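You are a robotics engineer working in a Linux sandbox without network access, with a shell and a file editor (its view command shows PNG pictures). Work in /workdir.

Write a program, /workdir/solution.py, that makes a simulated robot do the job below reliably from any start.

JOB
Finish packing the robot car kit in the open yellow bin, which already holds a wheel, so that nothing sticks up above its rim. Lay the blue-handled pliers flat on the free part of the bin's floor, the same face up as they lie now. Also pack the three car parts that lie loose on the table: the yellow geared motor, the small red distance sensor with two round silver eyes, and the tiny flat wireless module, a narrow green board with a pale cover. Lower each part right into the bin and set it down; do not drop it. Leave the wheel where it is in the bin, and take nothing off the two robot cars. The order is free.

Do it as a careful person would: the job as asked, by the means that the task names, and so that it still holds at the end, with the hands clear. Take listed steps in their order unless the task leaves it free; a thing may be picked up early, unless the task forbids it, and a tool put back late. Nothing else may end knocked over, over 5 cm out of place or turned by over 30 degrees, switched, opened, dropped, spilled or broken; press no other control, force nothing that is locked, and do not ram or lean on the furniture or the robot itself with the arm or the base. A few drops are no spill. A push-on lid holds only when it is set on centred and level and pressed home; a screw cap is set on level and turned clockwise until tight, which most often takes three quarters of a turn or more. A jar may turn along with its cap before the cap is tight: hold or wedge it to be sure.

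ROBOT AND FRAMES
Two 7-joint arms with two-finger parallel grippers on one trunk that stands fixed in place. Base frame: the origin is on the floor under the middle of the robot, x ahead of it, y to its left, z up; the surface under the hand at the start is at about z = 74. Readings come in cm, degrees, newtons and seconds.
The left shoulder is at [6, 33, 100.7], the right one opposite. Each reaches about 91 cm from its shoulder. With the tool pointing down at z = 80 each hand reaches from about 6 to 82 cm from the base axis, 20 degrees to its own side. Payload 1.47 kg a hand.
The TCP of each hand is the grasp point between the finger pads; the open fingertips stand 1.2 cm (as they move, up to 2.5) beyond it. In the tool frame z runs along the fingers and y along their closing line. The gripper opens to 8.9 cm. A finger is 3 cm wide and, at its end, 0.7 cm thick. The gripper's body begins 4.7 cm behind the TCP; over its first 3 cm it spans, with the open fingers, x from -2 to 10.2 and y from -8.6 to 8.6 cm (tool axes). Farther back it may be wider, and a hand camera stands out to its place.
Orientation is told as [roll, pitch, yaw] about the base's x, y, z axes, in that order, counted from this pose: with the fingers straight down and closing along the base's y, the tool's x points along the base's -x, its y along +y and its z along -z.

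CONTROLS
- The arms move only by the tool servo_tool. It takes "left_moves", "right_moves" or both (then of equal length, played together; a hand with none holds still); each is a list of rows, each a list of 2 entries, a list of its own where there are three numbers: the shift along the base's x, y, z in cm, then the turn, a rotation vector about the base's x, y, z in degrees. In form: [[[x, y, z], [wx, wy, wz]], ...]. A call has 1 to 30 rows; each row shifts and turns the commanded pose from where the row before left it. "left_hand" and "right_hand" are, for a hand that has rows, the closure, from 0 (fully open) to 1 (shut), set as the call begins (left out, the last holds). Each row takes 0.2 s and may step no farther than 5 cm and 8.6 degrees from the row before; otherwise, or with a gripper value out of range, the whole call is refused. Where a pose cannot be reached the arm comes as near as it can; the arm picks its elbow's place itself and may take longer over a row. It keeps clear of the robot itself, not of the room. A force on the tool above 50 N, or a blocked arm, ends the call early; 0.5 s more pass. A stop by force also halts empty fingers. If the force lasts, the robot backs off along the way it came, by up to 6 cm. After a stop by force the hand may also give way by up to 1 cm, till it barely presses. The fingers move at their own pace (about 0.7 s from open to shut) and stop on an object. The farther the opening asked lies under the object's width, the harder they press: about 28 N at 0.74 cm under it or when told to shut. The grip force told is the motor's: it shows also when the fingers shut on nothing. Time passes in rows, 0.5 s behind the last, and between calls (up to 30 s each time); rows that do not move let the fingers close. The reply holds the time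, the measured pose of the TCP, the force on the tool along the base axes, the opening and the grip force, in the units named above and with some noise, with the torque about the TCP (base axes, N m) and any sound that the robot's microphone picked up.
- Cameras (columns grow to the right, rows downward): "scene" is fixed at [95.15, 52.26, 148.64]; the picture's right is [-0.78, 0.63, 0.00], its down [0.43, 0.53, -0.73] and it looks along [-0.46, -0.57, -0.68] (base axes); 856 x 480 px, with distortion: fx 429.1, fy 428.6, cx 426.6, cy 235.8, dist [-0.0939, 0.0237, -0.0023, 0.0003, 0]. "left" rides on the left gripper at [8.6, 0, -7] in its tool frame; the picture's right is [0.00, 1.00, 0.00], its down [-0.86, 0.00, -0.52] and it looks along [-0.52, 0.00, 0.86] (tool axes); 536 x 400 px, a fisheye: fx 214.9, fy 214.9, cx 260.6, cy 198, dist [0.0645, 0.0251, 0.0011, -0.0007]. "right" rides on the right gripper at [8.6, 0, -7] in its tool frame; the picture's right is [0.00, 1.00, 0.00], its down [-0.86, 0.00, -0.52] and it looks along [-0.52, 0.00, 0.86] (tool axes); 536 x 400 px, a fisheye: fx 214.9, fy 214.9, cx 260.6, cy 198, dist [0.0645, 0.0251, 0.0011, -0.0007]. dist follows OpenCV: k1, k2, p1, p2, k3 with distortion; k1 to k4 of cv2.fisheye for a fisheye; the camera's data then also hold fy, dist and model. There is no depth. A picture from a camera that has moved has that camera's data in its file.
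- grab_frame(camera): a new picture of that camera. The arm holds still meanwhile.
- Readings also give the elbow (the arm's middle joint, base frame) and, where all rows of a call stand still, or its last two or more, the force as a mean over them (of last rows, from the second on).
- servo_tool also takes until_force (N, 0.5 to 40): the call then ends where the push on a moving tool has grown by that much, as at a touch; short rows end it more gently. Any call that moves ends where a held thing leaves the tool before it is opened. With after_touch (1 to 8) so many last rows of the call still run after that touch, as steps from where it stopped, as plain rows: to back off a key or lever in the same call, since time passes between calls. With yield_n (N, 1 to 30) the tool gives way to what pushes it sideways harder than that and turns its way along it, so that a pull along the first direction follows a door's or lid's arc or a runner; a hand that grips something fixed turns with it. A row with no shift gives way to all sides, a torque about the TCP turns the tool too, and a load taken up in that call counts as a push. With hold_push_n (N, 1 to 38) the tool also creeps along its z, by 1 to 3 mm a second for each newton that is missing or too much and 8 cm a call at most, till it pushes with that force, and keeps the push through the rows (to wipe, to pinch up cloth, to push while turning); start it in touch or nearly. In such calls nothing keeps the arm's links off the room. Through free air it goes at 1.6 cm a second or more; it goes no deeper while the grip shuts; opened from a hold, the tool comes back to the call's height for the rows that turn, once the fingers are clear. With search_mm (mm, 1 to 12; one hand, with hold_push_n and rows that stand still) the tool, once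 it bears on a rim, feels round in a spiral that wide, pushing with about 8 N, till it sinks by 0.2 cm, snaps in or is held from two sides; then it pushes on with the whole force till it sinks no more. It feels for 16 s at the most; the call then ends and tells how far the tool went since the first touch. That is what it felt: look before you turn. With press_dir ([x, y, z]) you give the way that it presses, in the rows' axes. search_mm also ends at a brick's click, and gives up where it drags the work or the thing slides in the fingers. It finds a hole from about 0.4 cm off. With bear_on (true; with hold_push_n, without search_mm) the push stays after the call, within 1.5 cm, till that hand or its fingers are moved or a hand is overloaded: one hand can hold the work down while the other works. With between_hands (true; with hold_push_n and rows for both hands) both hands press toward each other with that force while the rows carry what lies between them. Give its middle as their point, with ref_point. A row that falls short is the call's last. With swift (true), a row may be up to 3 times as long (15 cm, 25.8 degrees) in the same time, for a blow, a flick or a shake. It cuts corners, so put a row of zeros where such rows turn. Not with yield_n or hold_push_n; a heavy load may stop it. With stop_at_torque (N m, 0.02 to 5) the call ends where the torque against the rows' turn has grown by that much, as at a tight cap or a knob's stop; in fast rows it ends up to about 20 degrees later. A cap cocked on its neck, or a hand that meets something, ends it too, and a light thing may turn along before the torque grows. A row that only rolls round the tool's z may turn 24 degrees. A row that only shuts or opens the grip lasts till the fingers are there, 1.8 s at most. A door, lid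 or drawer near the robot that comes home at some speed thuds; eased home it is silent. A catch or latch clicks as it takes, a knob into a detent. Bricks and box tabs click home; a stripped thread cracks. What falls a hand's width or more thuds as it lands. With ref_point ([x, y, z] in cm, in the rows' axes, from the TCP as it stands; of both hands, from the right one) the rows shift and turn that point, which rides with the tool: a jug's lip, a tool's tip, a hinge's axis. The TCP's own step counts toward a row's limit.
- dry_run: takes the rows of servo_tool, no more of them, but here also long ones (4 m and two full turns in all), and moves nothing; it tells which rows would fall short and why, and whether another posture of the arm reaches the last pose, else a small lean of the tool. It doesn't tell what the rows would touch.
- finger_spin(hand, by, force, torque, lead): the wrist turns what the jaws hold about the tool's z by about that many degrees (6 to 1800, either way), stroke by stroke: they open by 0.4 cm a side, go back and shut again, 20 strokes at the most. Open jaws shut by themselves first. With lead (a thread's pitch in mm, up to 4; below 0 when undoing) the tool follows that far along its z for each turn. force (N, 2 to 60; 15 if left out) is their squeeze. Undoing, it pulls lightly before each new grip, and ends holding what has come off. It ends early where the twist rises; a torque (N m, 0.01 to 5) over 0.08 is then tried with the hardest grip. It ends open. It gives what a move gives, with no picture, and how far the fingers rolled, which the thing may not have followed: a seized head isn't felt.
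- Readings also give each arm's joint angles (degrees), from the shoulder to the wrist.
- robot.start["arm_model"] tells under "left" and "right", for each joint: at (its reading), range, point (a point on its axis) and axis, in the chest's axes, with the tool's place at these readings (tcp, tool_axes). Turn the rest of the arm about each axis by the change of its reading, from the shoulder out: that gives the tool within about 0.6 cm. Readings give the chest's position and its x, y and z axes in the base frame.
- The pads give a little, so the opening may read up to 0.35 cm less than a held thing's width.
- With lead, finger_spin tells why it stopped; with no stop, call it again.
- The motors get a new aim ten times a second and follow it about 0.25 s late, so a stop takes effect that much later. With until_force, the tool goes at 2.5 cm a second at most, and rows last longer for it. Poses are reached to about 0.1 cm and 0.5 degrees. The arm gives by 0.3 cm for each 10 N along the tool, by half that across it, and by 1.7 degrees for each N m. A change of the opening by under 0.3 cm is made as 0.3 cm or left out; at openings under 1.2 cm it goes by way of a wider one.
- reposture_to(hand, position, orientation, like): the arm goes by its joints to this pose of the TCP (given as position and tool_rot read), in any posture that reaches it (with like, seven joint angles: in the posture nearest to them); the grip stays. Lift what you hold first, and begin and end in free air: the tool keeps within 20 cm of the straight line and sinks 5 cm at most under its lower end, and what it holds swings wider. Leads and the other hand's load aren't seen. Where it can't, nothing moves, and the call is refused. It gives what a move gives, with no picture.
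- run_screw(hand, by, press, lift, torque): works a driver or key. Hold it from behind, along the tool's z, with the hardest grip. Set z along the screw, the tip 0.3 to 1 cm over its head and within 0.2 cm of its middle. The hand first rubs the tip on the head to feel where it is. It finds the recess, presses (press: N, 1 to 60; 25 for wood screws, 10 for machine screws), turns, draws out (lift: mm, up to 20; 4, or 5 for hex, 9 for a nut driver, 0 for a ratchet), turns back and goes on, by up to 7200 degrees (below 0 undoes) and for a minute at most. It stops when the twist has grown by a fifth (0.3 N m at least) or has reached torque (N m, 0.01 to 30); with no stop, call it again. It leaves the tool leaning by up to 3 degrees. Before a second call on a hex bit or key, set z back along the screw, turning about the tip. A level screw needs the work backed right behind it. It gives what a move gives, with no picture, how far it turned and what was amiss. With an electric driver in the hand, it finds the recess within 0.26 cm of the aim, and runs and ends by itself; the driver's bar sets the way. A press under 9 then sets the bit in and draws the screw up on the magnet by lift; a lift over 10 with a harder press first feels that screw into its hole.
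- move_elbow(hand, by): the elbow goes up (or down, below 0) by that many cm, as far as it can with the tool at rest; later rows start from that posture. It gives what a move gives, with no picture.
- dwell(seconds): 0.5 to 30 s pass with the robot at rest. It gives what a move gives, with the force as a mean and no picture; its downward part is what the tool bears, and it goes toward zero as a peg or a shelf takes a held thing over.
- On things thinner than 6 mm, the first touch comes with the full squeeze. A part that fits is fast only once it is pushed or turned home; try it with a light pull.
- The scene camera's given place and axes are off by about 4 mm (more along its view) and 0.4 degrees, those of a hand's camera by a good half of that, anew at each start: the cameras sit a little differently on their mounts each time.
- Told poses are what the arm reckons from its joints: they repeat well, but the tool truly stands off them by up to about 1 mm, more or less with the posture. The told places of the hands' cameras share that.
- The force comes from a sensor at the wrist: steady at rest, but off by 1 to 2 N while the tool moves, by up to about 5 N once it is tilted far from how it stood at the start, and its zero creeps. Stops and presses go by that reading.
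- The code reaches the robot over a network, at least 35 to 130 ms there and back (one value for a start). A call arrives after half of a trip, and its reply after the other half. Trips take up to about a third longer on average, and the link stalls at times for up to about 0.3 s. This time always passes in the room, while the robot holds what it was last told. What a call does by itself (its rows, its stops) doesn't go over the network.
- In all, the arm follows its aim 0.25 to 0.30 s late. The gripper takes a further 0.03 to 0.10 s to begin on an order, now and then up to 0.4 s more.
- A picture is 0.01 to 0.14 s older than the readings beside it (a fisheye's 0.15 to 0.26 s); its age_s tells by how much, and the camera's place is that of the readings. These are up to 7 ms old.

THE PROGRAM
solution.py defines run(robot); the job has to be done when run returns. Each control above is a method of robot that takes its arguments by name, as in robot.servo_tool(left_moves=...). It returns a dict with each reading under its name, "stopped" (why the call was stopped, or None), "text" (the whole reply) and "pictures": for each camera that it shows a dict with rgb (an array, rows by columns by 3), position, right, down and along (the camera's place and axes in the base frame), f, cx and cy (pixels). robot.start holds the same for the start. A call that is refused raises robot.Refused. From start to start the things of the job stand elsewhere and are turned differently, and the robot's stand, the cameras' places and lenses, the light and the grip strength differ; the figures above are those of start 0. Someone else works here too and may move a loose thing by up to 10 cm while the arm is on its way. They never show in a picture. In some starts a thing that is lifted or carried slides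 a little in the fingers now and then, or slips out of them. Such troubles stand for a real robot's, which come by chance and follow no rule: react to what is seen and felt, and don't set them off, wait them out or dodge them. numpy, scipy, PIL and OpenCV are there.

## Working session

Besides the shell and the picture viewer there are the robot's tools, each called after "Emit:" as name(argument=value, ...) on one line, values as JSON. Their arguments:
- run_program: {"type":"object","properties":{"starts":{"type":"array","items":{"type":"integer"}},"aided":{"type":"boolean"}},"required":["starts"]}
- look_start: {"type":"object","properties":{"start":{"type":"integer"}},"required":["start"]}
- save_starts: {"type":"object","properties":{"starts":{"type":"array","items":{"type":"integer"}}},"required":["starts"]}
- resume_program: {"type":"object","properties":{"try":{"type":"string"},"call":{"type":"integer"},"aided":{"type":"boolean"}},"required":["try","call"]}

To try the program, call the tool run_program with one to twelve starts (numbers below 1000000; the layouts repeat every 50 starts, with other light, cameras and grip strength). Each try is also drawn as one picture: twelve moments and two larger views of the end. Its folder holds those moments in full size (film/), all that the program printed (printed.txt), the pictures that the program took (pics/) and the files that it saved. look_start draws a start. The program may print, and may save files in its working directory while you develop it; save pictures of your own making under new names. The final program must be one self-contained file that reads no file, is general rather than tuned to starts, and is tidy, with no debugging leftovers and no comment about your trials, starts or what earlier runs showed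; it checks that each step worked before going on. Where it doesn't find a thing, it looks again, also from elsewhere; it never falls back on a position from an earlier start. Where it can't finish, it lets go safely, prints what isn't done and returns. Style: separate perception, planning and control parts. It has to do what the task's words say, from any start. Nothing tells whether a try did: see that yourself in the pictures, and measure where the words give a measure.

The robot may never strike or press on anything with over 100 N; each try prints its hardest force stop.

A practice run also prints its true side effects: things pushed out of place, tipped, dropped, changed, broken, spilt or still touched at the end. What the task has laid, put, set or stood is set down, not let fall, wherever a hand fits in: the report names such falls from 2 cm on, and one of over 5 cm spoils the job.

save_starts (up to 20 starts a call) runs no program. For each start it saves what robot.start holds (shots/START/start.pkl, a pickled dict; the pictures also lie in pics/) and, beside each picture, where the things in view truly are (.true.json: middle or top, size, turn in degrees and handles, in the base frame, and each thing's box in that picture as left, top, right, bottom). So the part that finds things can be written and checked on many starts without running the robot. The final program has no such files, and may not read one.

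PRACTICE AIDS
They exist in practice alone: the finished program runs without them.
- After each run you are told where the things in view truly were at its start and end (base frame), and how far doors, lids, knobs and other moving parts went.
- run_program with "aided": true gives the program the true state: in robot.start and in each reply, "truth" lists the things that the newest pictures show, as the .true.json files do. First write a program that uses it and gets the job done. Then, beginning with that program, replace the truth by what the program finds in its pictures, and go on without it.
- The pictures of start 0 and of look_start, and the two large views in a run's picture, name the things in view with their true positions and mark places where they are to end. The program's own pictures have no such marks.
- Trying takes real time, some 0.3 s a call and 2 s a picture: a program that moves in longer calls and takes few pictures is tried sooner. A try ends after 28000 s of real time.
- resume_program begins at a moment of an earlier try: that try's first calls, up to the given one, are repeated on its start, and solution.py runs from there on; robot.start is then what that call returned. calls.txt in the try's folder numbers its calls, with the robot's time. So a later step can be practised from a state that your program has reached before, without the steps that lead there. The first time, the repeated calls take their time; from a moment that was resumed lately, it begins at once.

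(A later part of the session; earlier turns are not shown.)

View /tmp/m0.png

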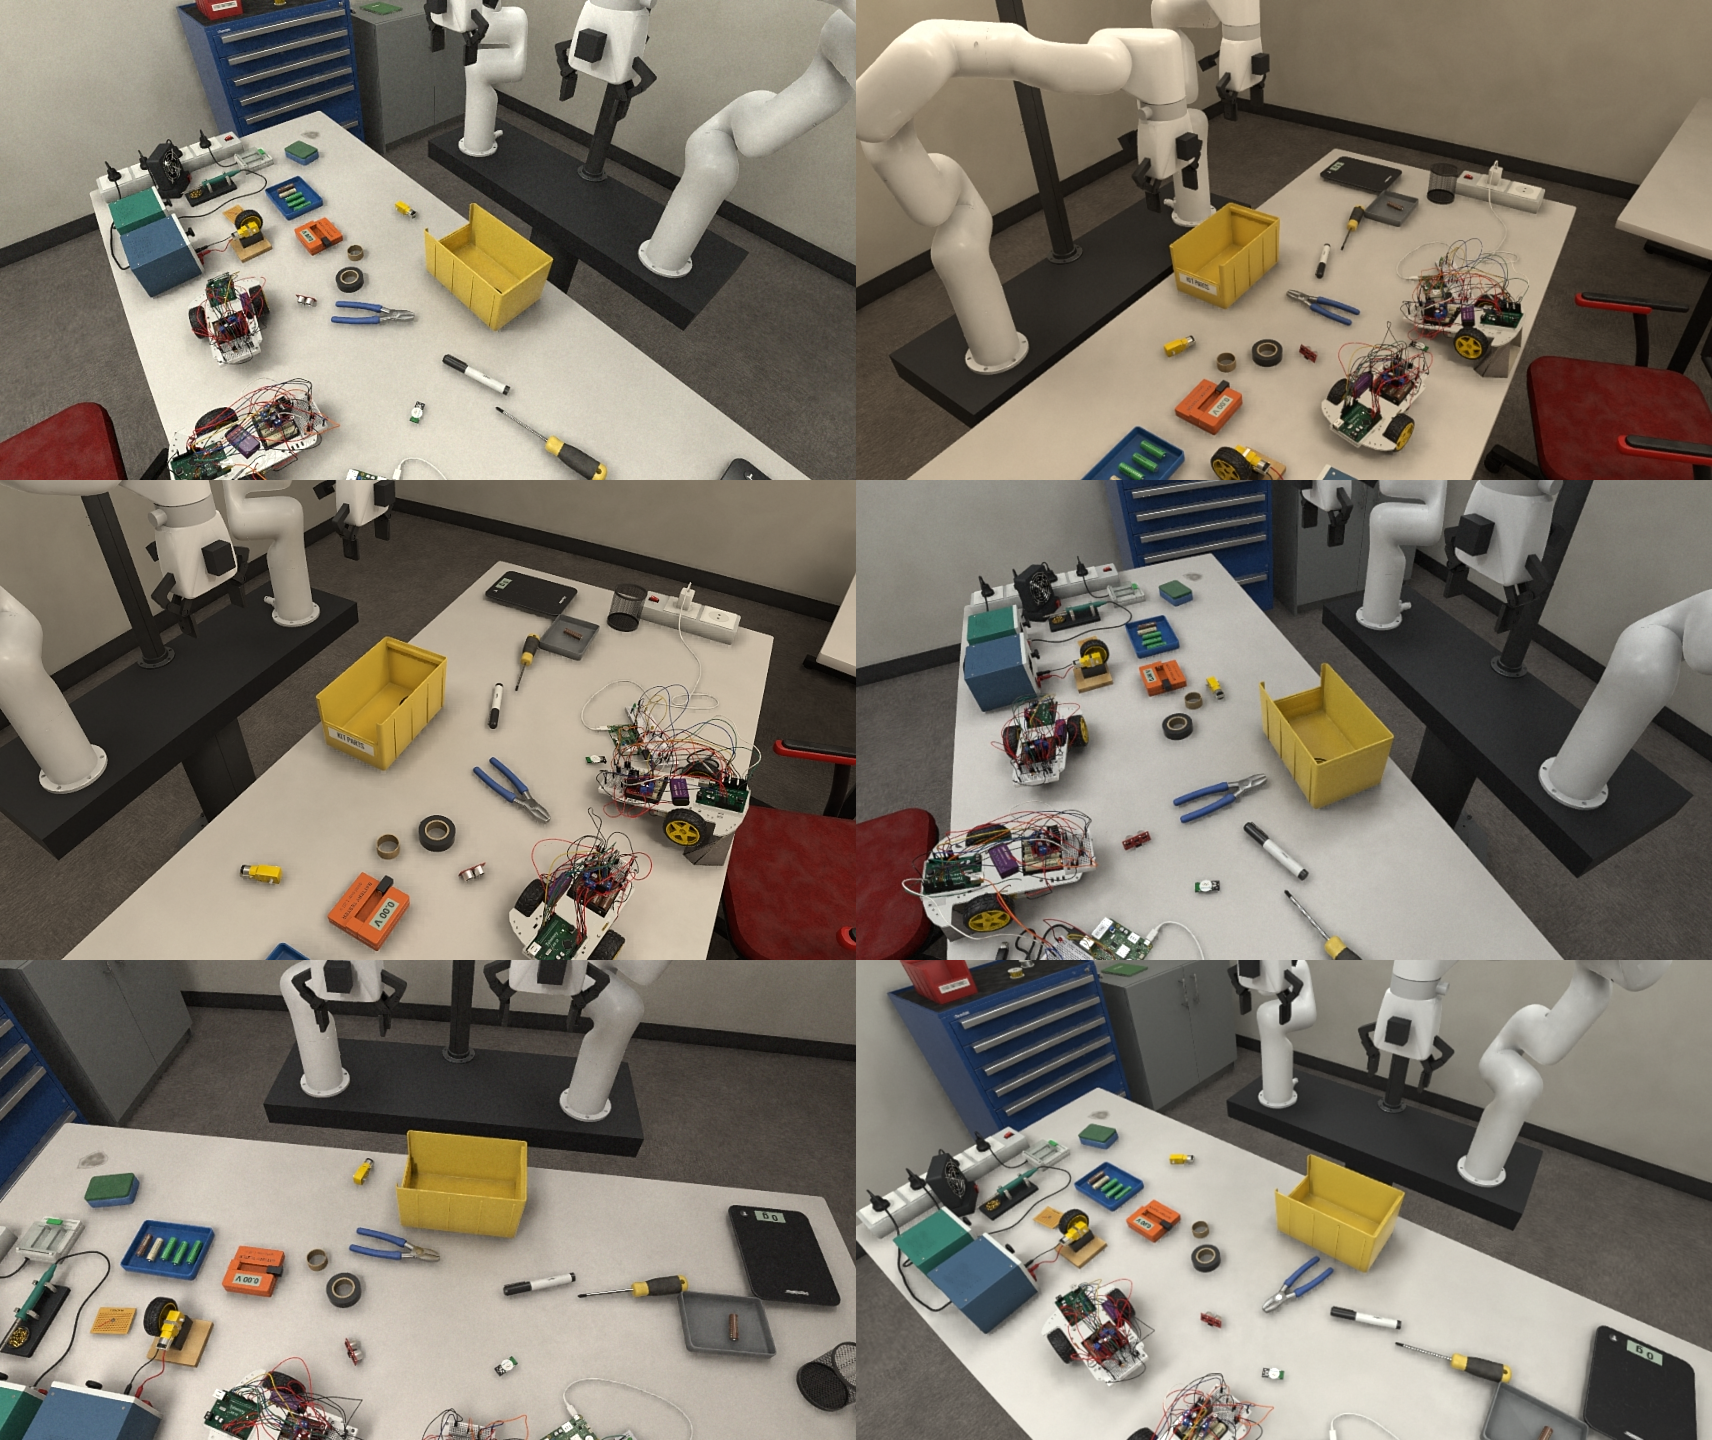

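```bash
cd /workdir; mkdir -p dev; cat > dev/base.py <<'E'
import numpy as np, cv2, pickle, os
from scipy.spatial.transform import Rotation as Rot
R0=np.diag([-1.,1.,-1.])
def rpy2R(rpy): return Rot.from_euler('xyz',rpy,degrees=True).as_matrix()@R0
def R2rpy(R): return Rot.from_matrix(R@R0.T).as_euler('xyz',degrees=True)
class Bot:
    def __init__(s,robot):
        s.r=robot; s.last=robot.start; s.n=0; s.log=[]
    def pose(s,h): return np.array(s.last[h+'_position'],float), rpy2R(s.last[h+'_tool_rot'])
    def rows(s,h,p,R,step=4.5,astep=8):
        p0,Ra=s.pose(h); d=np.array(p)-p0; w=Rot.from_matrix(R@Ra.T).as_rotvec(degrees=True)
        n=int(max(1,np.ceil(np.linalg.norm(d)/step),np.ceil(np.linalg.norm(w)/astep)))
        return [[(d/n).tolist(),(w/n).tolist()]]*n
    def move(s,h,p,rpy=None,R=None,grip=None,step=4.5,astep=8,**kw):
        if R is None: R=rpy2R(rpy) if rpy is not None else s.pose(h)[1]
        rows=s.rows(h,p,R,step,astep)
        while rows:
            a={h+'_moves':rows[:30]}; rows=rows[30:]
            if grip is not None: a[h+'_hand']=grip
            s.last=s.r.servo_tool(**a,**kw)
            if s.last['stopped']: break
        s.show(h,'move %s'%np.round(p,1))
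        return s.last
    def show(s,h,tag=''):
        l=s.last; print(tag,h,'t',l['t'],l[h+'_position'],l[h+'_tool_rot'],'F',l[h+'_force'],'w',l[h+'_grip_width'],l[h+'_grip_force'],'q',l[h+'_joint angles'],l['stopped'],list(l.get('pictures',{})))
    def grip(s,h,w,n=4):
        s.last=s.r.servo_tool(**{h+'_moves':[[[0,0,0],[0,0,0]]]*n,h+'_hand':float(np.clip(1-w/8.9,0,1))}); s.show(h,'grip %.1f'%w)
    def snap(s,c,tag):
        r=s.r.grab_frame(camera=c)
        d=dict(r['pictures'][c]); d['tag']=tag; d['state']={k:v for k,v in s.last.items() if k not in('pictures','text')}; d['truth']=r.get('truth')
        pickle.dump(d,open('snap_%03d_%s_%s.pkl'%(s.n,c,tag),'wb')); s.n+=1
        return r
E
cat > solution.py <<'E'
import sys,os
sys.path.insert(0,'/workdir/dev')
def run(robot):
    print(os.getcwd(), os.listdir('.'))
    from base import Bot, rpy2R
    import numpy as np
    b=Bot(robot)
    r=b.move('right',[45,-12,100],[0,0,0])
    print(r['text']); print(r.keys())
    r=robot.grab_frame(camera='right'); print(r['text']); print(r.keys())
    r=robot.dry_run(right_moves=[[[45,0,-20],[0,0,0]]]); print(r)
    r=robot.dry_run(right_moves=[[[0,0,0],[0,0,-90]],[[0,0,0],[0,0,-90]]]); print(r)
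    r=robot.dry_run(right_moves=[[[0,0,0],[0,0,90]],[[0,0,0],[0,0,90]]]); print(r)
    r=robot.dry_run(left_moves=[[[0,0,0],[0,0,-90]],[[0,0,0],[0,0,-90]]]); print(r)
    r=robot.dry_run(left_moves=[[[0,0,0],[0,0,90]],[[0,0,0],[0,0,90]]]); print(r)
E
```

```text
(no output)
```

Emit:
run_program(starts=[0], aided=true)

```text
start 0: the program ran to its end; ended at 2 s after 7 calls; force stops 0; side effects: none; picture: runs/002_start0/film.png
truly, at the start (base frame, cm): pliers middle [70.7, 2.8, 74.8], turned 136.0 degrees; parts bin top [46.0, 10.0, 74.4], turned 0.0 degrees; wireless module middle [76.0, 24.9, 74.3], turned 48.0 degrees; parts bin middle [46.0, 10.0, 80.2], turned 0.0 degrees; geared motor middle [44.5, -20.7, 75.1], turned -172.0 degrees; distance sensor middle [79.8, -9.9, 74.9], turned 125.0 degrees; spare wheel middle [49.4, 15.5, 75.6], turned -90.0 degrees
truly, at the end (base frame, cm): pliers middle [70.7, 2.8, 74.8], turned 136.0 degrees; parts bin top [46.0, 10.0, 74.4], turned 0.0 degrees; wireless module middle [76.0, 24.9, 74.3], turned 48.0 degrees; parts bin middle [46.0, 10.0, 80.2], turned 0.0 degrees; geared motor middle [44.5, -20.7, 75.1], turned -172.0 degrees; distance sensor middle [79.8, -9.9, 74.9], turned 125.0 degrees; empty tape core middle [63.5, -15.5, 74.9], turned -90.0 degrees; tester plunger middle [67.5, -22.3, 75.9], slid to -0.0 (shut 0.0, open 0.8); insulating tape middle [69.0, -9.0, 74.9], turned -90.0 degrees; battery tester middle [67.5, -26.5, 75.3], turned -90.0 degrees; spare wheel middle [49.4, 15.5, 75.6], turned -90.0 degrees; rechargeable battery middle [65.5, -39.6, 75.1], turned 0.0 degrees; rechargeable battery middle [66.1, -42.3, 75.1], turned 0.0 degrees
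truly, parts that move: tester plunger slides from 0 (shut) to 8 (open) mm: -0 at the start, -0 to -0 on the way, -0 at the end
 {'name': 'battery tester', 'centre': [67.5, -26.5, 75.3], 'size': [9.0, 9.0, 2.6], 'yaw': -90.0, 'tilt': 0, 'foot_top_z': [74.0, 76.6]}, {'name': 'spare wheel', 'centre': [49.4, 15.5, 75.6], 'size': [6.6, 6.6, 2.5], 'yaw': -90.0, 'tilt': 0, 'foot_top_z': [74.4, 76.9]}, {'name': 'rechargeable battery', 'centre': [65.5, -39.6, 75.1], 'size': [5.0, 1.4, 1.4], 'yaw': 0.0, 'tilt': 0, 'foot_top_z': [74.4, 75.8]}, {'name': 'rechargeable battery', 'centre': [66.1, -42.3, 75.1], 'size': [5.0, 1.4, 1.4], 'yaw': 0.0, 'tilt': 0, 'foot_top_z': [74.4, 75.8]}], 'pictures': {}}
{'stopped': None, 'text': 'every row is in reach', 'every row is in reach': '', 'truth': [{'name': 'pliers', 'centre': [70.7, 2.8, 74.8], 'size': [17.3, 4.0, 1.6], 'yaw': 136.0, 'tilt': 1, 'foot_top_z': [73.8, 75.7], 'handles': [[73.1, -0.5, 74.7]]}, {'name': 'parts bin', 'top': [46.0, 10.0, 74.4], 'size': [13.6, 22.1], 'yaw': 0.0}, {'name': 'wireless module', 'centre': [76.0, 24.9, 74.3], 'size': [4.1, 2.5, 0.5], 'yaw': 48.0, 'tilt': 0, 'foot_top_z': [74.0, 74.5]}, {'name': 'parts bin', 'centre': [46.0, 10.0, 80.2], 'size': [15.0, 23.5, 12.5], 'yaw': 0.0, 'tilt': 0, 'foot_top_z': [74.0, 86.5], 'handles': [[46.0, -1.5, 80.5]]}, {'name': 'geared motor', 'centre': [44.5, -20.7, 75.1], 'size': [1.8, 6.4, 2.2], 'yaw': -172.0, 'tilt': 0, 'foot_top_z': [74.0, 76.2]}, {'name': 'distance sensor', 'centre': [79.8, -9.9, 74.9], 'size': [4.5, 1.7, 2.1], 'yaw': 125.0, 'tilt': 17, 'foot_top_z': [73.5, 76.2]}, {'name': 'empty tape core', 'centre': [63.5, -15.5, 74.9], 'size': [3.8, 3.8, 1.9], 'yaw': -90.0, 'tilt': 0, 'foot_top_z': [74.0, 75.9]}, {'name': 'tester plunger', 'centre': [67.5, -22.3, 75.9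], 'handles': [[67.5, -20.9, 76.0]], 'moves': 'slides', 'axis': [0.0, -1.0, 0.0], 'now': -0.0, 'shut_open': [0.0, 0.8]}, {'name': 'insulating tape', 'centre': [69.0, -9.0, 74.9], 'size': [6.2, 6.2, 1.9], 'yaw': -90.0, 'tilt': 0, 'foot_top_z': [74.0, 75.9]}, {'name': 'battery tester', 'centre': [67.5, -26.5, 75.3], 'size': [9.0, 9.0, 2.6], 'yaw': -90.0, 'tilt': 0, 'foot_top_z': [74.0, 76.6]}, {'name': 'spare wheel', 'centre': [49.4, 15.5, 75.6], 'size': [6.6, 6.6, 2.5], 'yaw': -90.0, 'tilt': 0, 'foot_top_z': [74.4, 76.9]}, {'name': 'rechargeable battery', 'centre': [65.5, -39.6, 75.1], 'size': [5.0, 1.4, 1.4], 'yaw': 0.0, 'tilt': 0, 'foot_top_z': [74.4, 75.8]}, {'name': 'rechargeable battery', 'centre': [66.1, -42.3, 75.1], 'size': [5.0, 1.4, 1.4], 'yaw': 0.0, 'tilt': 0, 'foot_top_z': [74.4, 75.8]}], 'pictures': {}}
```

```bash
cd /workdir; ls -R runs | head -40; cut -c1-420 runs/002_start0/printed.txt; cat runs/002_start0/calls.txt | cut -c1-300
```

```text
runs:
002_start0

runs/002_start0:
calls.txt
film
film.png
pics
printed.txt
solution.py

runs/002_start0/film:
00_0s.png
01_0s.png
02_0s.png
03_0s.png
04_0s.png
05_0s.png
06_2s.png
07_2s.png
08_2s.png
09_2s.png
10_2s.png
11_2s.png

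runs/002_start0/pics:
000_left.json
000_left.png
000_right.json
000_right.png
000_scene.json
000_scene.png
002_right.json
002_right.png
/workdir/runs/002_start0 ['.link', 'solution.py', 'printed.txt', 'pics']
move [ 45 -12 100] right t 2.0 [44.95, -12.02, 100.02] [0.0, 0.1, 0.0] F [0.3, 0.0, 0.7] w 8.88 0.1 q [52.9, -6.8, -23.5, 118.3, -2.9, 68.2, -149.3] None []
t: 2.0
left_position: [34.46, 18.55, 117.47]
left_tool_rot: [0.0, 0.1, -0.1]
left_force: [0.1, -0.2, 0.1]
left_ft_torque: [0.03, 0.02, 0.0]
left_grip_width: 8.88
left_grip_force: 0.1
left_joint angles: [63.0, -30.0, -23.3, 107.3, -11.5, 100.5, -139.6]
left_elbow: [3.1, 43.3, 128.49]
right_position: [44.95, -12.02, 100.02]
right_tool_rot: [0.0, 0.1, 0.0]
right_force: [0.3, 0.0, 0.7]
right_ft_torque: [0.0, 0.04, 0.01]
right_grip_width: 8.88
right_grip_force: 0.1
right_joint angles: [52.9, -6.8, -23.5, 118.3, -2.9, 68.2, -149.3]
right_elbow: [8.4, -33.21, 130.42]
right joints allow a turn about the tool's z of: [320.0, -20.0]
chest position: [-0.01, 0.0, 100.7]
chest axes: [[1.0, 0.0, 0.0], [0.0, 1.0, 0.0], [0.0, 0.0, 1.0]]
dict_keys(['stopped', 'text', 't', 'left_position', 'left_tool_rot', 'left_force', 'left_ft_torque', 'left_grip_width', 'left_grip_force', 'left_joint angles', 'left_elbow', 'right_position', 'right_tool_rot', 'right_force', 'right_ft_torque', 'right_grip_width', 'right_grip_force', 'right_joint angles', 'right_elbow', "right joints allow a turn about the tool's z of", 'chest position', 'chest axes', 'truth', 'pictur
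taken
dict_keys(['stopped', 'text', 'taken', 'truth', 'pictures'])
{'stopped': None, 'text': 'right hand would fall short: row 1 (row 1: the arm is stretched; short by 17.0 cm and 0.0 degrees; no clear posture reaches the last pose from here)', 'right hand would fall short': 'row 1 (row 1: the arm is stretched; short by 17.0 cm and 0.0 degrees; no clear posture reaches the last pose from here)', 'truth': [{'name': 'pliers', 'centre': [70.7, 2.8, 74.8], 'size': [17.3, 4.0, 1.6], 'yaw
{'stopped': None, 'text': 'every row is in reach', 'every row is in reach': '', 'truth': [{'name': 'pliers', 'centre': [70.7, 2.8, 74.8], 'size': [17.3, 4.0, 1.6], 'yaw': 136.0, 'tilt': 1, 'foot_top_z': [73.8, 75.7], 'handles': [[73.1, -0.5, 74.7]]}, {'name': 'parts bin', 'top': [46.0, 10.0, 74.4], 'size': [13.6, 22.1], 'yaw': 0.0}, {'name': 'wireless module', 'centre': [76.0, 24.9, 74.3], 'size': [4.1, 2.5, 0.5], 'y
{'stopped': None, 'text': 'right hand would fall short: row 1, 2 (row 1: joint 7 at its end (1 is at the shoulder); short by 0.0 cm and 10.0 degrees; another posture of the arm reaches the last pose)', 'right hand would fall short': 'row 1, 2 (row 1: joint 7 at its end (1 is at the shoulder); short by 0.0 cm and 10.0 degrees; another posture of the arm reaches the last pose)', 'truth': [{'name': 'pliers', 'centre': [
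{'stopped': None, 'text': "left hand would fall short: row 2 (row 2: the arm would meet the robot's body; short by 0.0 cm and 74.0 degrees; another posture of the arm reaches the last pose)", 'left hand would fall short': "row 2 (row 2: the arm would meet the robot's body; short by 0.0 cm and 74.0 degrees; another posture of the arm reaches the last pose)", 'truth': [{'name': 'pliers', 'centre': [70.7, 2.8, 74.8], 's
{'stopped': None, 'text': 'every row is in reach', 'every row is in reach': '', 'truth': [{'name': 'pliers', 'centre': [70.7, 2.8, 74.8], 'size': [17.3, 4.0, 1.6], 'yaw': 136.0, 'tilt': 1, 'foot_top_z': [73.8, 75.7], 'handles': [[73.1, -0.5, 74.7]]}, {'name': 'parts bin', 'top': [46.0, 10.0, 74.4], 'size': [13.6, 22.1], 'yaw': 0.0}, {'name': 'wireless module', 'centre': [76.0, 24.9, 74.3], 'size': [4.1, 2.5, 0.5], 'y
1 2.0 s servo_tool
2 2.0 s grab_frame
3 2.1 s dry_run
4 2.1 s dry_run
5 2.2 s dry_run
6 2.2 s dry_run
7 2.3 s dry_run
```

```bash
cd /workdir; cat > solution.py <<'E'
import sys,os
sys.path.insert(0,'/workdir/dev')
def run(robot):
    from base import Bot, rpy2R, Rot
    import numpy as np
    b=Bot(robot)
    b.move('left',[52,18,100],[0,0,0])
    # right camera looks level toward +y
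    b.move('right',[50,-14,110],[0,0,0])
    R=Rot.from_euler('z',-31,degrees=True).as_matrix()
    R=Rot.from_euler('z',31,degrees=True).as_matrix()@rpy2R([80,0,0])
    b.move('right',[45,-6,106],R=R)
    for yaw in (0,90,180):
        b.move('left',[52,18,100],[0,0,yaw])
        for w in ((8.9,) if yaw!=90 else (8.9,6,4.5,3,1.5,0)):
            b.grip('left',w)
            b.snap('right','y%d_w%.1f'%(yaw,w))
        b.grip('left',8.9)
    b.move('right',[40,-20,112],[0,0,0])
    b.move('left',[66,32,112],[0,0,125]); b.snap('scene','a')
    b.move('left',[66,32,112],[0,0,35]); b.snap('scene','b')
    b.move('left',[46,10,100],[0,0,90]); b.snap('left','bin1')
    b.move('left',[46,10,95],[0,0,0]); b.snap('left','bin2')
    b.move('left',[46,-4,92],[0,0,0]); b.snap('left','bin3')
    b.move('left',[70,25,86],[0,0,0]); b.snap('left','mod1')
    b.move('left',[76,25,80],[0,0,0]); b.snap('left','mod2')
    b.move('left',[60,25,105],[0,0,0]); b.snap('left','wide')
    b.move('right',[45,-20,84],[0,0,0]); b.snap('right','mot')
    b.move('right',[60,-10,95],[0,0,0])
    b.move('right',[71,2,86],[0,0,0]); b.snap('right','pli')
    b.move('right',[74,-10,84],[0,0,0]); b.snap('right','sen')
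E
```

```text
(no output)
```

Emit:
run_program(starts=[0])

```text
start 0: the program ran to its end; ended at 63 s after 49 calls; force stops 0; side effects: none; picture: runs/003_start0/film.png
truly, at the start (base frame, cm): pliers middle [70.7, 2.8, 74.8], turned 136.0 degrees; parts bin top [46.0, 10.0, 74.4], turned 0.0 degrees; wireless module middle [76.0, 24.9, 74.3], turned 48.0 degrees; parts bin middle [46.0, 10.0, 80.2], turned 0.0 degrees; geared motor middle [44.5, -20.7, 75.1], turned -172.0 degrees; distance sensor middle [79.8, -9.9, 74.9], turned 125.0 degrees; spare wheel middle [49.4, 15.5, 75.6], turned -90.0 degrees
truly, at the end (base frame, cm): pliers middle [70.7, 2.8, 74.8], turned 136.0 degrees; parts bin top [46.0, 10.0, 74.4], turned 0.0 degrees; wireless module middle [76.0, 24.9, 74.3], turned 48.0 degrees; parts bin middle [46.0, 10.0, 80.2], turned 0.0 degrees; geared motor middle [44.5, -20.7, 75.1], turned -172.0 degrees; distance sensor middle [79.8, -9.9, 74.9], turned 125.0 degrees; insulating tape middle [69.0, -9.0, 74.9], turned -90.0 degrees; empty tape core middle [63.5, -15.5, 74.9], turned -90.0 degrees; tester plunger middle [67.5, -22.3, 75.9], slid to -0.0 (shut 0.0, open 0.8); jumper wire middle [90.0, -10.0, 80.9]; jumper wire middle [90.2, -10.4, 80.3]; drive wheel middle [88.1, -13.9, 77.3], turned to -0.0 degrees (shut 0.0, open 360.0); parked car battery clip middle [91.4, -9.4, 80.0], turned -81.0 degrees; parked car block battery middle [90.9, -12.0, 80.0], turned -84.0 degrees; jumper wire middle [92.3, -6.3, 81.5]; jumper wire middle [92.1, -12.5, 86.1]
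truly, parts that move: tester plunger slides from 0 (shut) to 8 (open) mm: -0 at the start, -0 to -0 on the way, -0 at the end; upload button slides from 0 (shut) to 1 (open) mm: -0 at the start, -0 to -0 on the way, -0 at the end; drive wheel turns from 0 (shut) to 360 (open) degrees: -0 at the start, -0 to -0 on the way, -0 at the end
-73.1] None []
move [ 52  18 100] left t 30.6 [52.07, 17.98, 100.0] [-0.1, 0.1, -179.9] F [0.1, -0.3, 0.0] w 8.88 0.1 q [57.3, 2.1, -39.8, 109.6, 1.3, 68.7, 17.1] None []
grip 8.9 left t 32.0 [52.07, 17.98, 100.01] [-0.1, 0.1, 179.9] F [0.1, -0.3, -0.1] w 8.88 0.0 q [57.3, 2.1, -39.8, 109.6, 1.3, 68.7, 17.0] None []
grip 8.9 left t 33.5 [52.07, 17.98, 100.01] [-0.1, 0.1, 179.9] F [0.1, -0.4, 0.2] w 8.88 0.0 q [57.3, 2.1, -39.8, 109.6, 1.3, 68.7, 17.0] None []
move [ 40 -20 112] right t 36.4 [40.0, -20.06, 111.96] [-0.3, -0.2, 0.0] F [0.2, -0.3, 0.2] w 8.88 0.0 q [95.0, -40.6, -47.8, 110.9, -29.4, 98.0, -129.3] None []
move [ 66  32 112] left t 38.4 [66.0, 31.98, 112.0] [0.1, 0.3, 125.2] F [0.2, -0.4, 0.0] w 8.88 0.0 q [17.8, 35.8, -35.6, 45.9, 20.8, 102.7, -62.4] None []
move [ 66  32 112] left t 41.7 [65.94, 32.04, 111.94] [-0.1, -0.3, 35.0] F [0.3, -0.2, -0.4] w 8.88 0.1 q [12.9, 33.2, -23.5, 47.6, 12.8, 100.8, -149.5] None []
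move [ 46  10 100] left t 43.9 [46.04, 10.01, 100.04] [-0.1, -0.3, 90.2] F [0.0, -0.3, -0.1] w 8.88 0.0 q [44.0, -2.7, -13.7, 114.4, -1.0, 68.3, -59.1] None []
move [46 10 95] left t 47.0 [46.06, 10.02, 95.04] [0.2, 0.3, -0.4] F [0.2, 0.1, 0.0] w 8.88 0.1 q [43.0, -0.2, -13.1, 119.9, -0.1, 60.7, -150.5] None []
move [46 -4 92] left t 48.6 [45.9, -4.0, 91.95] [0.1, 0.1, 0.3] F [0.4, -0.2, -0.4] w 8.88 0.0 q [53.5, 17.0, -11.9, 103.7, 4.0, 59.9, -139.6] None []
move [70 25 86] left t 51.8 [70.1, 24.8, 86.07] [-0.2, -0.1, -0.3] F [0.1, -0.3, -0.1] w 8.88 0.0 q [11.4, 40.5, -5.9, 77.0, 4.6, 62.6, -175.5] None []
move [76 25 80] left t 53.0 [75.92, 25.03, 79.97] [0.1, 0.3, 0.2] F [0.4, 0.2, 0.1] w 8.88 0.0 q [8.8, 61.3, -4.8, 50.5, 4.4, 68.7, -175.0] None []
move [ 60  25 105] left t 55.9 [60.13, 25.16, 104.97] [0.0, -0.2, 0.3] F [0.3, 0.0, 0.0] w 8.88 0.1 q [11.0, 13.5, -3.2, 86.6, 0.7, 79.7, -172.0] None []
move [ 45 -20  84] right t 57.9 [44.92, -19.94, 83.97] [-0.2, 0.2, 0.1] F [-0.2, 0.2, 0.5] w 8.88 0.0 q [111.7, -37.5, -90.1, 135.8, -47.8, 55.5, -126.4] None []
move [ 60 -10  95] right t 59.8 [60.04, -9.98, 94.97] [0.4, -0.1, 0.1] F [-0.1, 0.1, 0.4] w 8.88 0.0 q [153.7, -45.3, -108.1, 86.5, -43.2, 79.5, -131.7] None []
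move [71  2 86] right t 61.3 [66.7, -2.71, 89.58] [0.3, 0.1, 0.0] F [0.0, 0.1, 0.5] w 8.88 0.0 q [175.5, -75.4, -90.9, 54.5, -77.3, 97.6, -129.3] None []
move [ 74 -10  84] right t 62.5 [69.71, -5.99, 87.24] [-0.1, -0.4, -0.4] F [0.2, -0.3, 0.2] w 8.88 0.1 q [175.4, -79.8, -87.8, 49.6, -83.9, 98.1, -134.1] None []
```

```bash
cd /workdir; ls runs/003_start0; cut -c1-200 runs/003_start0/printed.txt | head -22; cat > dev/cam.py <<'E'
import numpy as np, cv2, pickle, glob
def project(c,P):
    P=np.asarray(P,float); sh=P.shape[:-1]
    d=P.reshape(-1,3)-np.asarray(c['position'])
    x=d@np.asarray(c['right']); y=d@np.asarray(c['down']); z=d@np.asarray(c['along'])
    k=c['dist']
    if c['model']=='fisheye':
        r=np.hypot(x,y)+1e-9; t=np.arctan2(r,z); t2=t*t
        td=t*(1+t2*(k[0]+t2*(k[1]+t2*(k[2]+t2*k[3])))); u=td*x/r; v=td*y/r
    else:
        z=np.maximum(z,1e-3); x=x/z;y=y/z; r2=np.minimum(x*x+y*y,4); g=1+r2*(k[0]+r2*(k[1]+r2*k[4]))
        u=x*g+2*k[2]*x*y+k[3]*(r2+2*x*x); v=y*g+k[2]*(r2+2*y*y)+2*k[3]*x*y
    return np.stack([c['f']*u+c['cx'],c['fy']*v+c['cy']],-1).reshape(sh+(2,))
def plane(c,o,a,b,ra,rb,res):
    A,B=np.meshgrid(np.arange(ra[0],ra[1],res),np.arange(rb[0],rb[1],res))
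    P=np.asarray(o)+A[...,None]*np.asarray(a)+B[...,None]*np.asarray(b)
    uv=project(c,P).astype(np.float32)
    return cv2.remap(np.ascontiguousarray(c['rgb'][...,::-1]),uv[...,0],uv[...,1],cv2.INTER_CUBIC)
def grid(im,ra,rb,res,step=1):
    im=im.copy(); ov=im.copy()
    for a in np.arange(np.ceil(ra[0]),ra[1],step):
        x=int(round((a-ra[0])/res)); cv2.line(ov,(x,0),(x,im.shape[0]),(0,255,0) if a%5 else (0,0,255),1)
        if a%5==0: cv2.putText(im,'%d'%a,(x+2,12),0,0.4,(0,255,255))
    for b in np.arange(np.ceil(rb[0]),rb[1],step):
        y=int(round((b-rb[0])/res)); cv2.line(ov,(0,y),(im.shape[1],y),(0,255,0) if b%5 else (0,0,255),1)
        if b%5==0: cv2.putText(im,'%d'%b,(2,y-2),0,0.4,(0,255,255))
    return cv2.addWeighted(im,0.75,ov,0.25,0)
def snaps(run): return [pickle.load(open(f,'rb')) for f in sorted(glob.glob(run+'/snap_*.pkl'))]
def tile(ims,n):
    h=max(i.shape[0] for i in ims); w=max(i.shape[1] for i in ims)
    ims=[cv2.copyMakeBorder(i,0,h-i.shape[0],0,w-i.shape[1],0) for i in ims]
    while len(ims)%n: ims.append(np.zeros_like(ims[0]))
    return np.vstack([np.hstack(ims[i:i+n]) for i in range(0,len(ims),n)])
E
cd dev; python3 -c "
from cam import *
S=snaps('../runs/003_start0')
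print([s['tag'] for s in S])
cv2.imwrite('/tmp/a.png',tile([s['rgb'][...,::-1] for s in S if s['model']=='fisheye' and s['tag'][0]!='y']+[S[0]['rgb'][...,::-1],S[1]['rgb'][...,::-1],S[7]['rgb'][...,::-1]],3))
"
```

```text
calls.txt
film
film.png
pics
printed.txt
snap_000_right_y0_w8.9.pkl
snap_001_right_y90_w8.9.pkl
snap_002_right_y90_w6.0.pkl
snap_003_right_y90_w4.5.pkl
snap_004_right_y90_w3.0.pkl
snap_005_right_y90_w1.5.pkl
snap_006_right_y90_w0.0.pkl
snap_007_right_y180_w8.9.pkl
snap_008_scene_a.pkl
snap_009_scene_b.pkl
snap_010_left_bin1.pkl
snap_011_left_bin2.pkl
snap_012_left_bin3.pkl
snap_013_left_mod1.pkl
snap_014_left_mod2.pkl
snap_015_left_wide.pkl
snap_016_right_mot.pkl
snap_017_right_pli.pkl
snap_018_right_sen.pkl
solution.py
move [ 52  18 100] left t 2.1 [51.94, 18.02, 99.98] [0.0, 0.2, 0.0] F [-0.3, -0.1, -0.1] w 8.88 0.1 q [60.7, 2.3, -43.4, 109.5, 1.7, 69.1, -163.2] None []
move [ 50 -14 110] right t 4.3 [50.02, -13.98, 110.04] [0.0, 0.0, 0.0] F [0.1, -0.4, 0.3] w 8.88 0.0 q [50.5, 0.6, -27.3, 94.4, 0.3, 85.0, -156.8] None []
move [ 45  -6 106] right t 8.9 [44.96, -5.96, 105.93] [80.1, 0.1, 31.0] F [0.2, -0.4, 0.3] w 8.88 0.1 q [123.0, -88.5, -79.8, 113.0, -9.3, 66.9, -165.8] None []
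move [ 52  18 100] left t 9.7 [52.01, 17.98, 100.09] [0.0, 0.1, 0.0] F [0.4, -0.2, -0.1] w 8.88 0.0 q [60.6, 2.3, -43.3, 109.4, 1.7, 69.0, -163.2] None []
grip 8.9 left t 11.1 [52.02, 17.98, 100.09] [0.0, 0.1, 0.0] F [0.5, -0.2, -0.1] w 8.88 0.2 q [60.6, 2.3, -43.3, 109.4, 1.8, 69.0, -163.2] None []
grip 8.9 left t 12.6 [52.02, 17.98, 100.09] [0.0, 0.1, 0.0] F [0.5, -0.1, -0.1] w 8.88 0.0 q [60.7, 2.3, -43.3, 109.4, 1.8, 69.0, -163.2] None []
move [ 52  18 100] left t 15.6 [52.05, 18.02, 99.91] [0.1, -0.4, 90.0] F [0.1, -0.1, 0.3] w 8.88 0.2 q [58.9, 2.4, -41.5, 109.4, 1.4, 69.0, -73.0] None []
grip 8.9 left t 16.9 [52.03, 18.04, 99.91] [0.1, -0.4, 89.9] F [0.1, -0.3, 0.1] w 8.88 0.1 q [59.0, 2.4, -41.5, 109.5, 1.4, 69.0, -73.1] None []
grip 6.0 left t 18.8 [52.03, 18.04, 99.91] [0.1, -0.4, 89.9] F [0.0, -0.2, 0.0] w 6.0 0.0 q [59.0, 2.4, -41.5, 109.5, 1.4, 69.0, -73.1] None []
grip 4.5 left t 20.4 [52.03, 18.04, 99.91] [0.1, -0.4, 89.9] F [0.1, -0.4, 0.1] w 4.47 0.0 q [59.0, 2.4, -41.5, 109.5, 1.4, 69.0, -73.1] None []
grip 3.0 left t 22.1 [52.03, 18.04, 99.91] [0.1, -0.4, 89.9] F [0.1, -0.2, 0.0] w 3.0 0.2 q [59.0, 2.4, -41.5, 109.5, 1.4, 69.0, -73.1] None []
grip 1.5 left t 23.8 [52.03, 18.04, 99.91] [0.1, -0.4, 89.9] F [0.1, -0.2, 0.0] w 1.47 0.0 q [59.0, 2.4, -41.5, 109.5, 1.4, 69.0, -73.1] None []
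grip 0.0 left t 25.4 [52.03, 18.04, 99.91] [0.1, -0.4, 89.9] F [0.0, -0.3, 0.1] w 0.0 22.4 q [59.0, 2.4, -41.5, 109.5, 1.4, 69.0, -73.1] None []
grip 8.9 left t 27.7 [52.03, 18.04, 99.91] [0.1, -0.4, 89.9] F [0.1, -0.2, 0.0] w 8.88 0.0 q [59.0, 2.4, -41.5, 109.5, 1.4, 69.0, -73.1] None []
move [ 52  18 100] left t 30.6 [52.07, 17.98, 100.0] [-0.1, 0.1, -179.9] F [0.1, -0.3, 0.0] w 8.88 0.1 q [57.3, 2.1, -39.8, 109.6, 1.3, 68.7, 17.1] None []
grip 8.9 left t 32.0 [52.07, 17.98, 100.01] [-0.1, 0.1, 179.9] F [0.1, -0.3, -0.1] w 8.88 0.0 q [57.3, 2.1, -39.8, 109.6, 1.3, 68.7, 17.0] None []
grip 8.9 left t 33.5 [52.07, 17.98, 100.01] [-0.1, 0.1, 179.9] F [0.1, -0.4, 0.2] w 8.88 0.0 q [57.3, 2.1, -39.8, 109.6, 1.3, 68.7, 17.0] None []
move [ 40 -20 112] right t 36.4 [40.0, -20.06, 111.96] [-0.3, -0.2, 0.0] F [0.2, -0.3, 0.2] w 8.88 0.0 q [95.0, -40.6, -47.8, 110.9, -29.4, 98.0, -129.3] None []
move [ 66  32 112] left t 38.4 [66.0, 31.98, 112.0] [0.1, 0.3, 125.2] F [0.2, -0.4, 0.0] w 8.88 0.0 q [17.8, 35.8, -35.6, 45.9, 20.8, 102.7, -62.4] None []
move [ 66  32 112] left t 41.7 [65.94, 32.04, 111.94] [-0.1, -0.3, 35.0] F [0.3, -0.2, -0.4] w 8.88 0.1 q [12.9, 33.2, -23.5, 47.6, 12.8, 100.8, -149.5] None []
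move [ 46  10 100] left t 43.9 [46.04, 10.01, 100.04] [-0.1, -0.3, 90.2] F [0.0, -0.3, -0.1] w 8.88 0.0 q [44.0, -2.7, -13.7, 114.4, -1.0, 68.3, -59.1] None []
move [46 10 95] left t 47.0 [46.06, 10.02, 95.04] [0.2, 0.3, -0.4] F [0.2, 0.1, 0.0] w 8.88 0.1 q [43.0, -0.2, -13.1, 119.9, -0.1, 60.7, -150.5] None []
['y0_w8.9', 'y90_w8.9', 'y90_w6.0', 'y90_w4.5', 'y90_w3.0', 'y90_w1.5', 'y90_w0.0', 'y180_w8.9', 'a', 'b', 'bin1', 'bin2', 'bin3', 'mod1', 'mod2', 'wide', 'mot', 'pli', 'sen']
```

View /tmp/a.png

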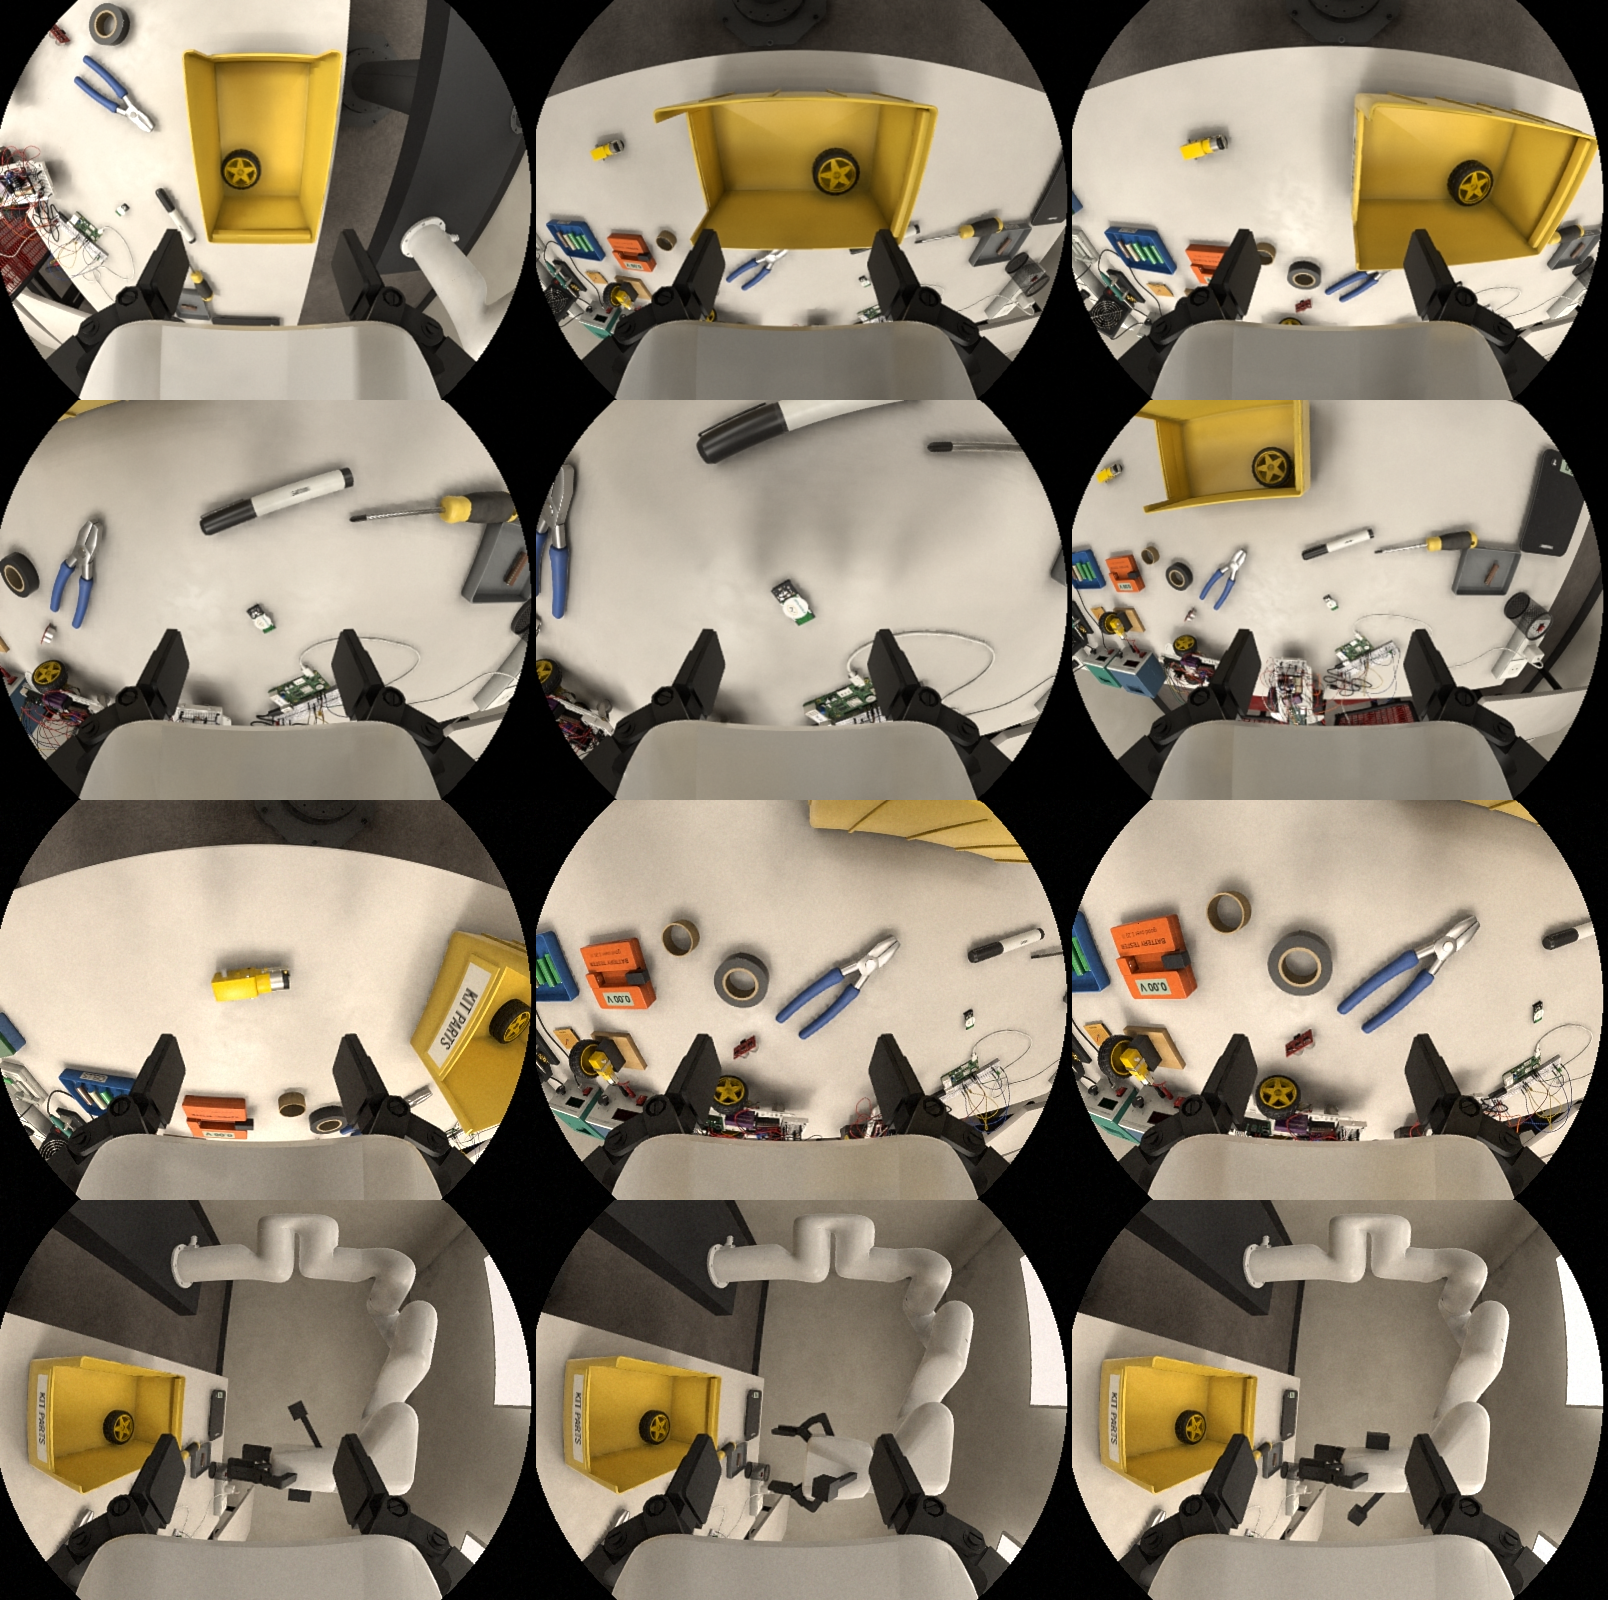

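```bash
cd /workdir/dev; python3 -c "
from cam import *
from base import *
S=snaps('../runs/003_start0')
ims=[]
for i,ax in [(0,0),(7,0),(1,1),(3,1),(4,1),(6,1),(8,1),(9,0)]:
    s=S[i]; st=s['state']; p=np.array(st['left_position']); R=rpy2R(st['left_tool_rot'])
    im=plane(s,p,R[:,ax],R[:,2],(-11,12),(-17,4),0.05)
    im=(255*(im/255.)**0.7).astype(np.uint8)
    im=grid(im,(-11,12),(-17,4),0.05); cv2.putText(im,s['tag'],(10,410),0,0.6,(255,255,0)); ims.append(im)
cv2.imwrite('/tmp/a.png',tile(ims,4))
"
```

```text
(no output)
```

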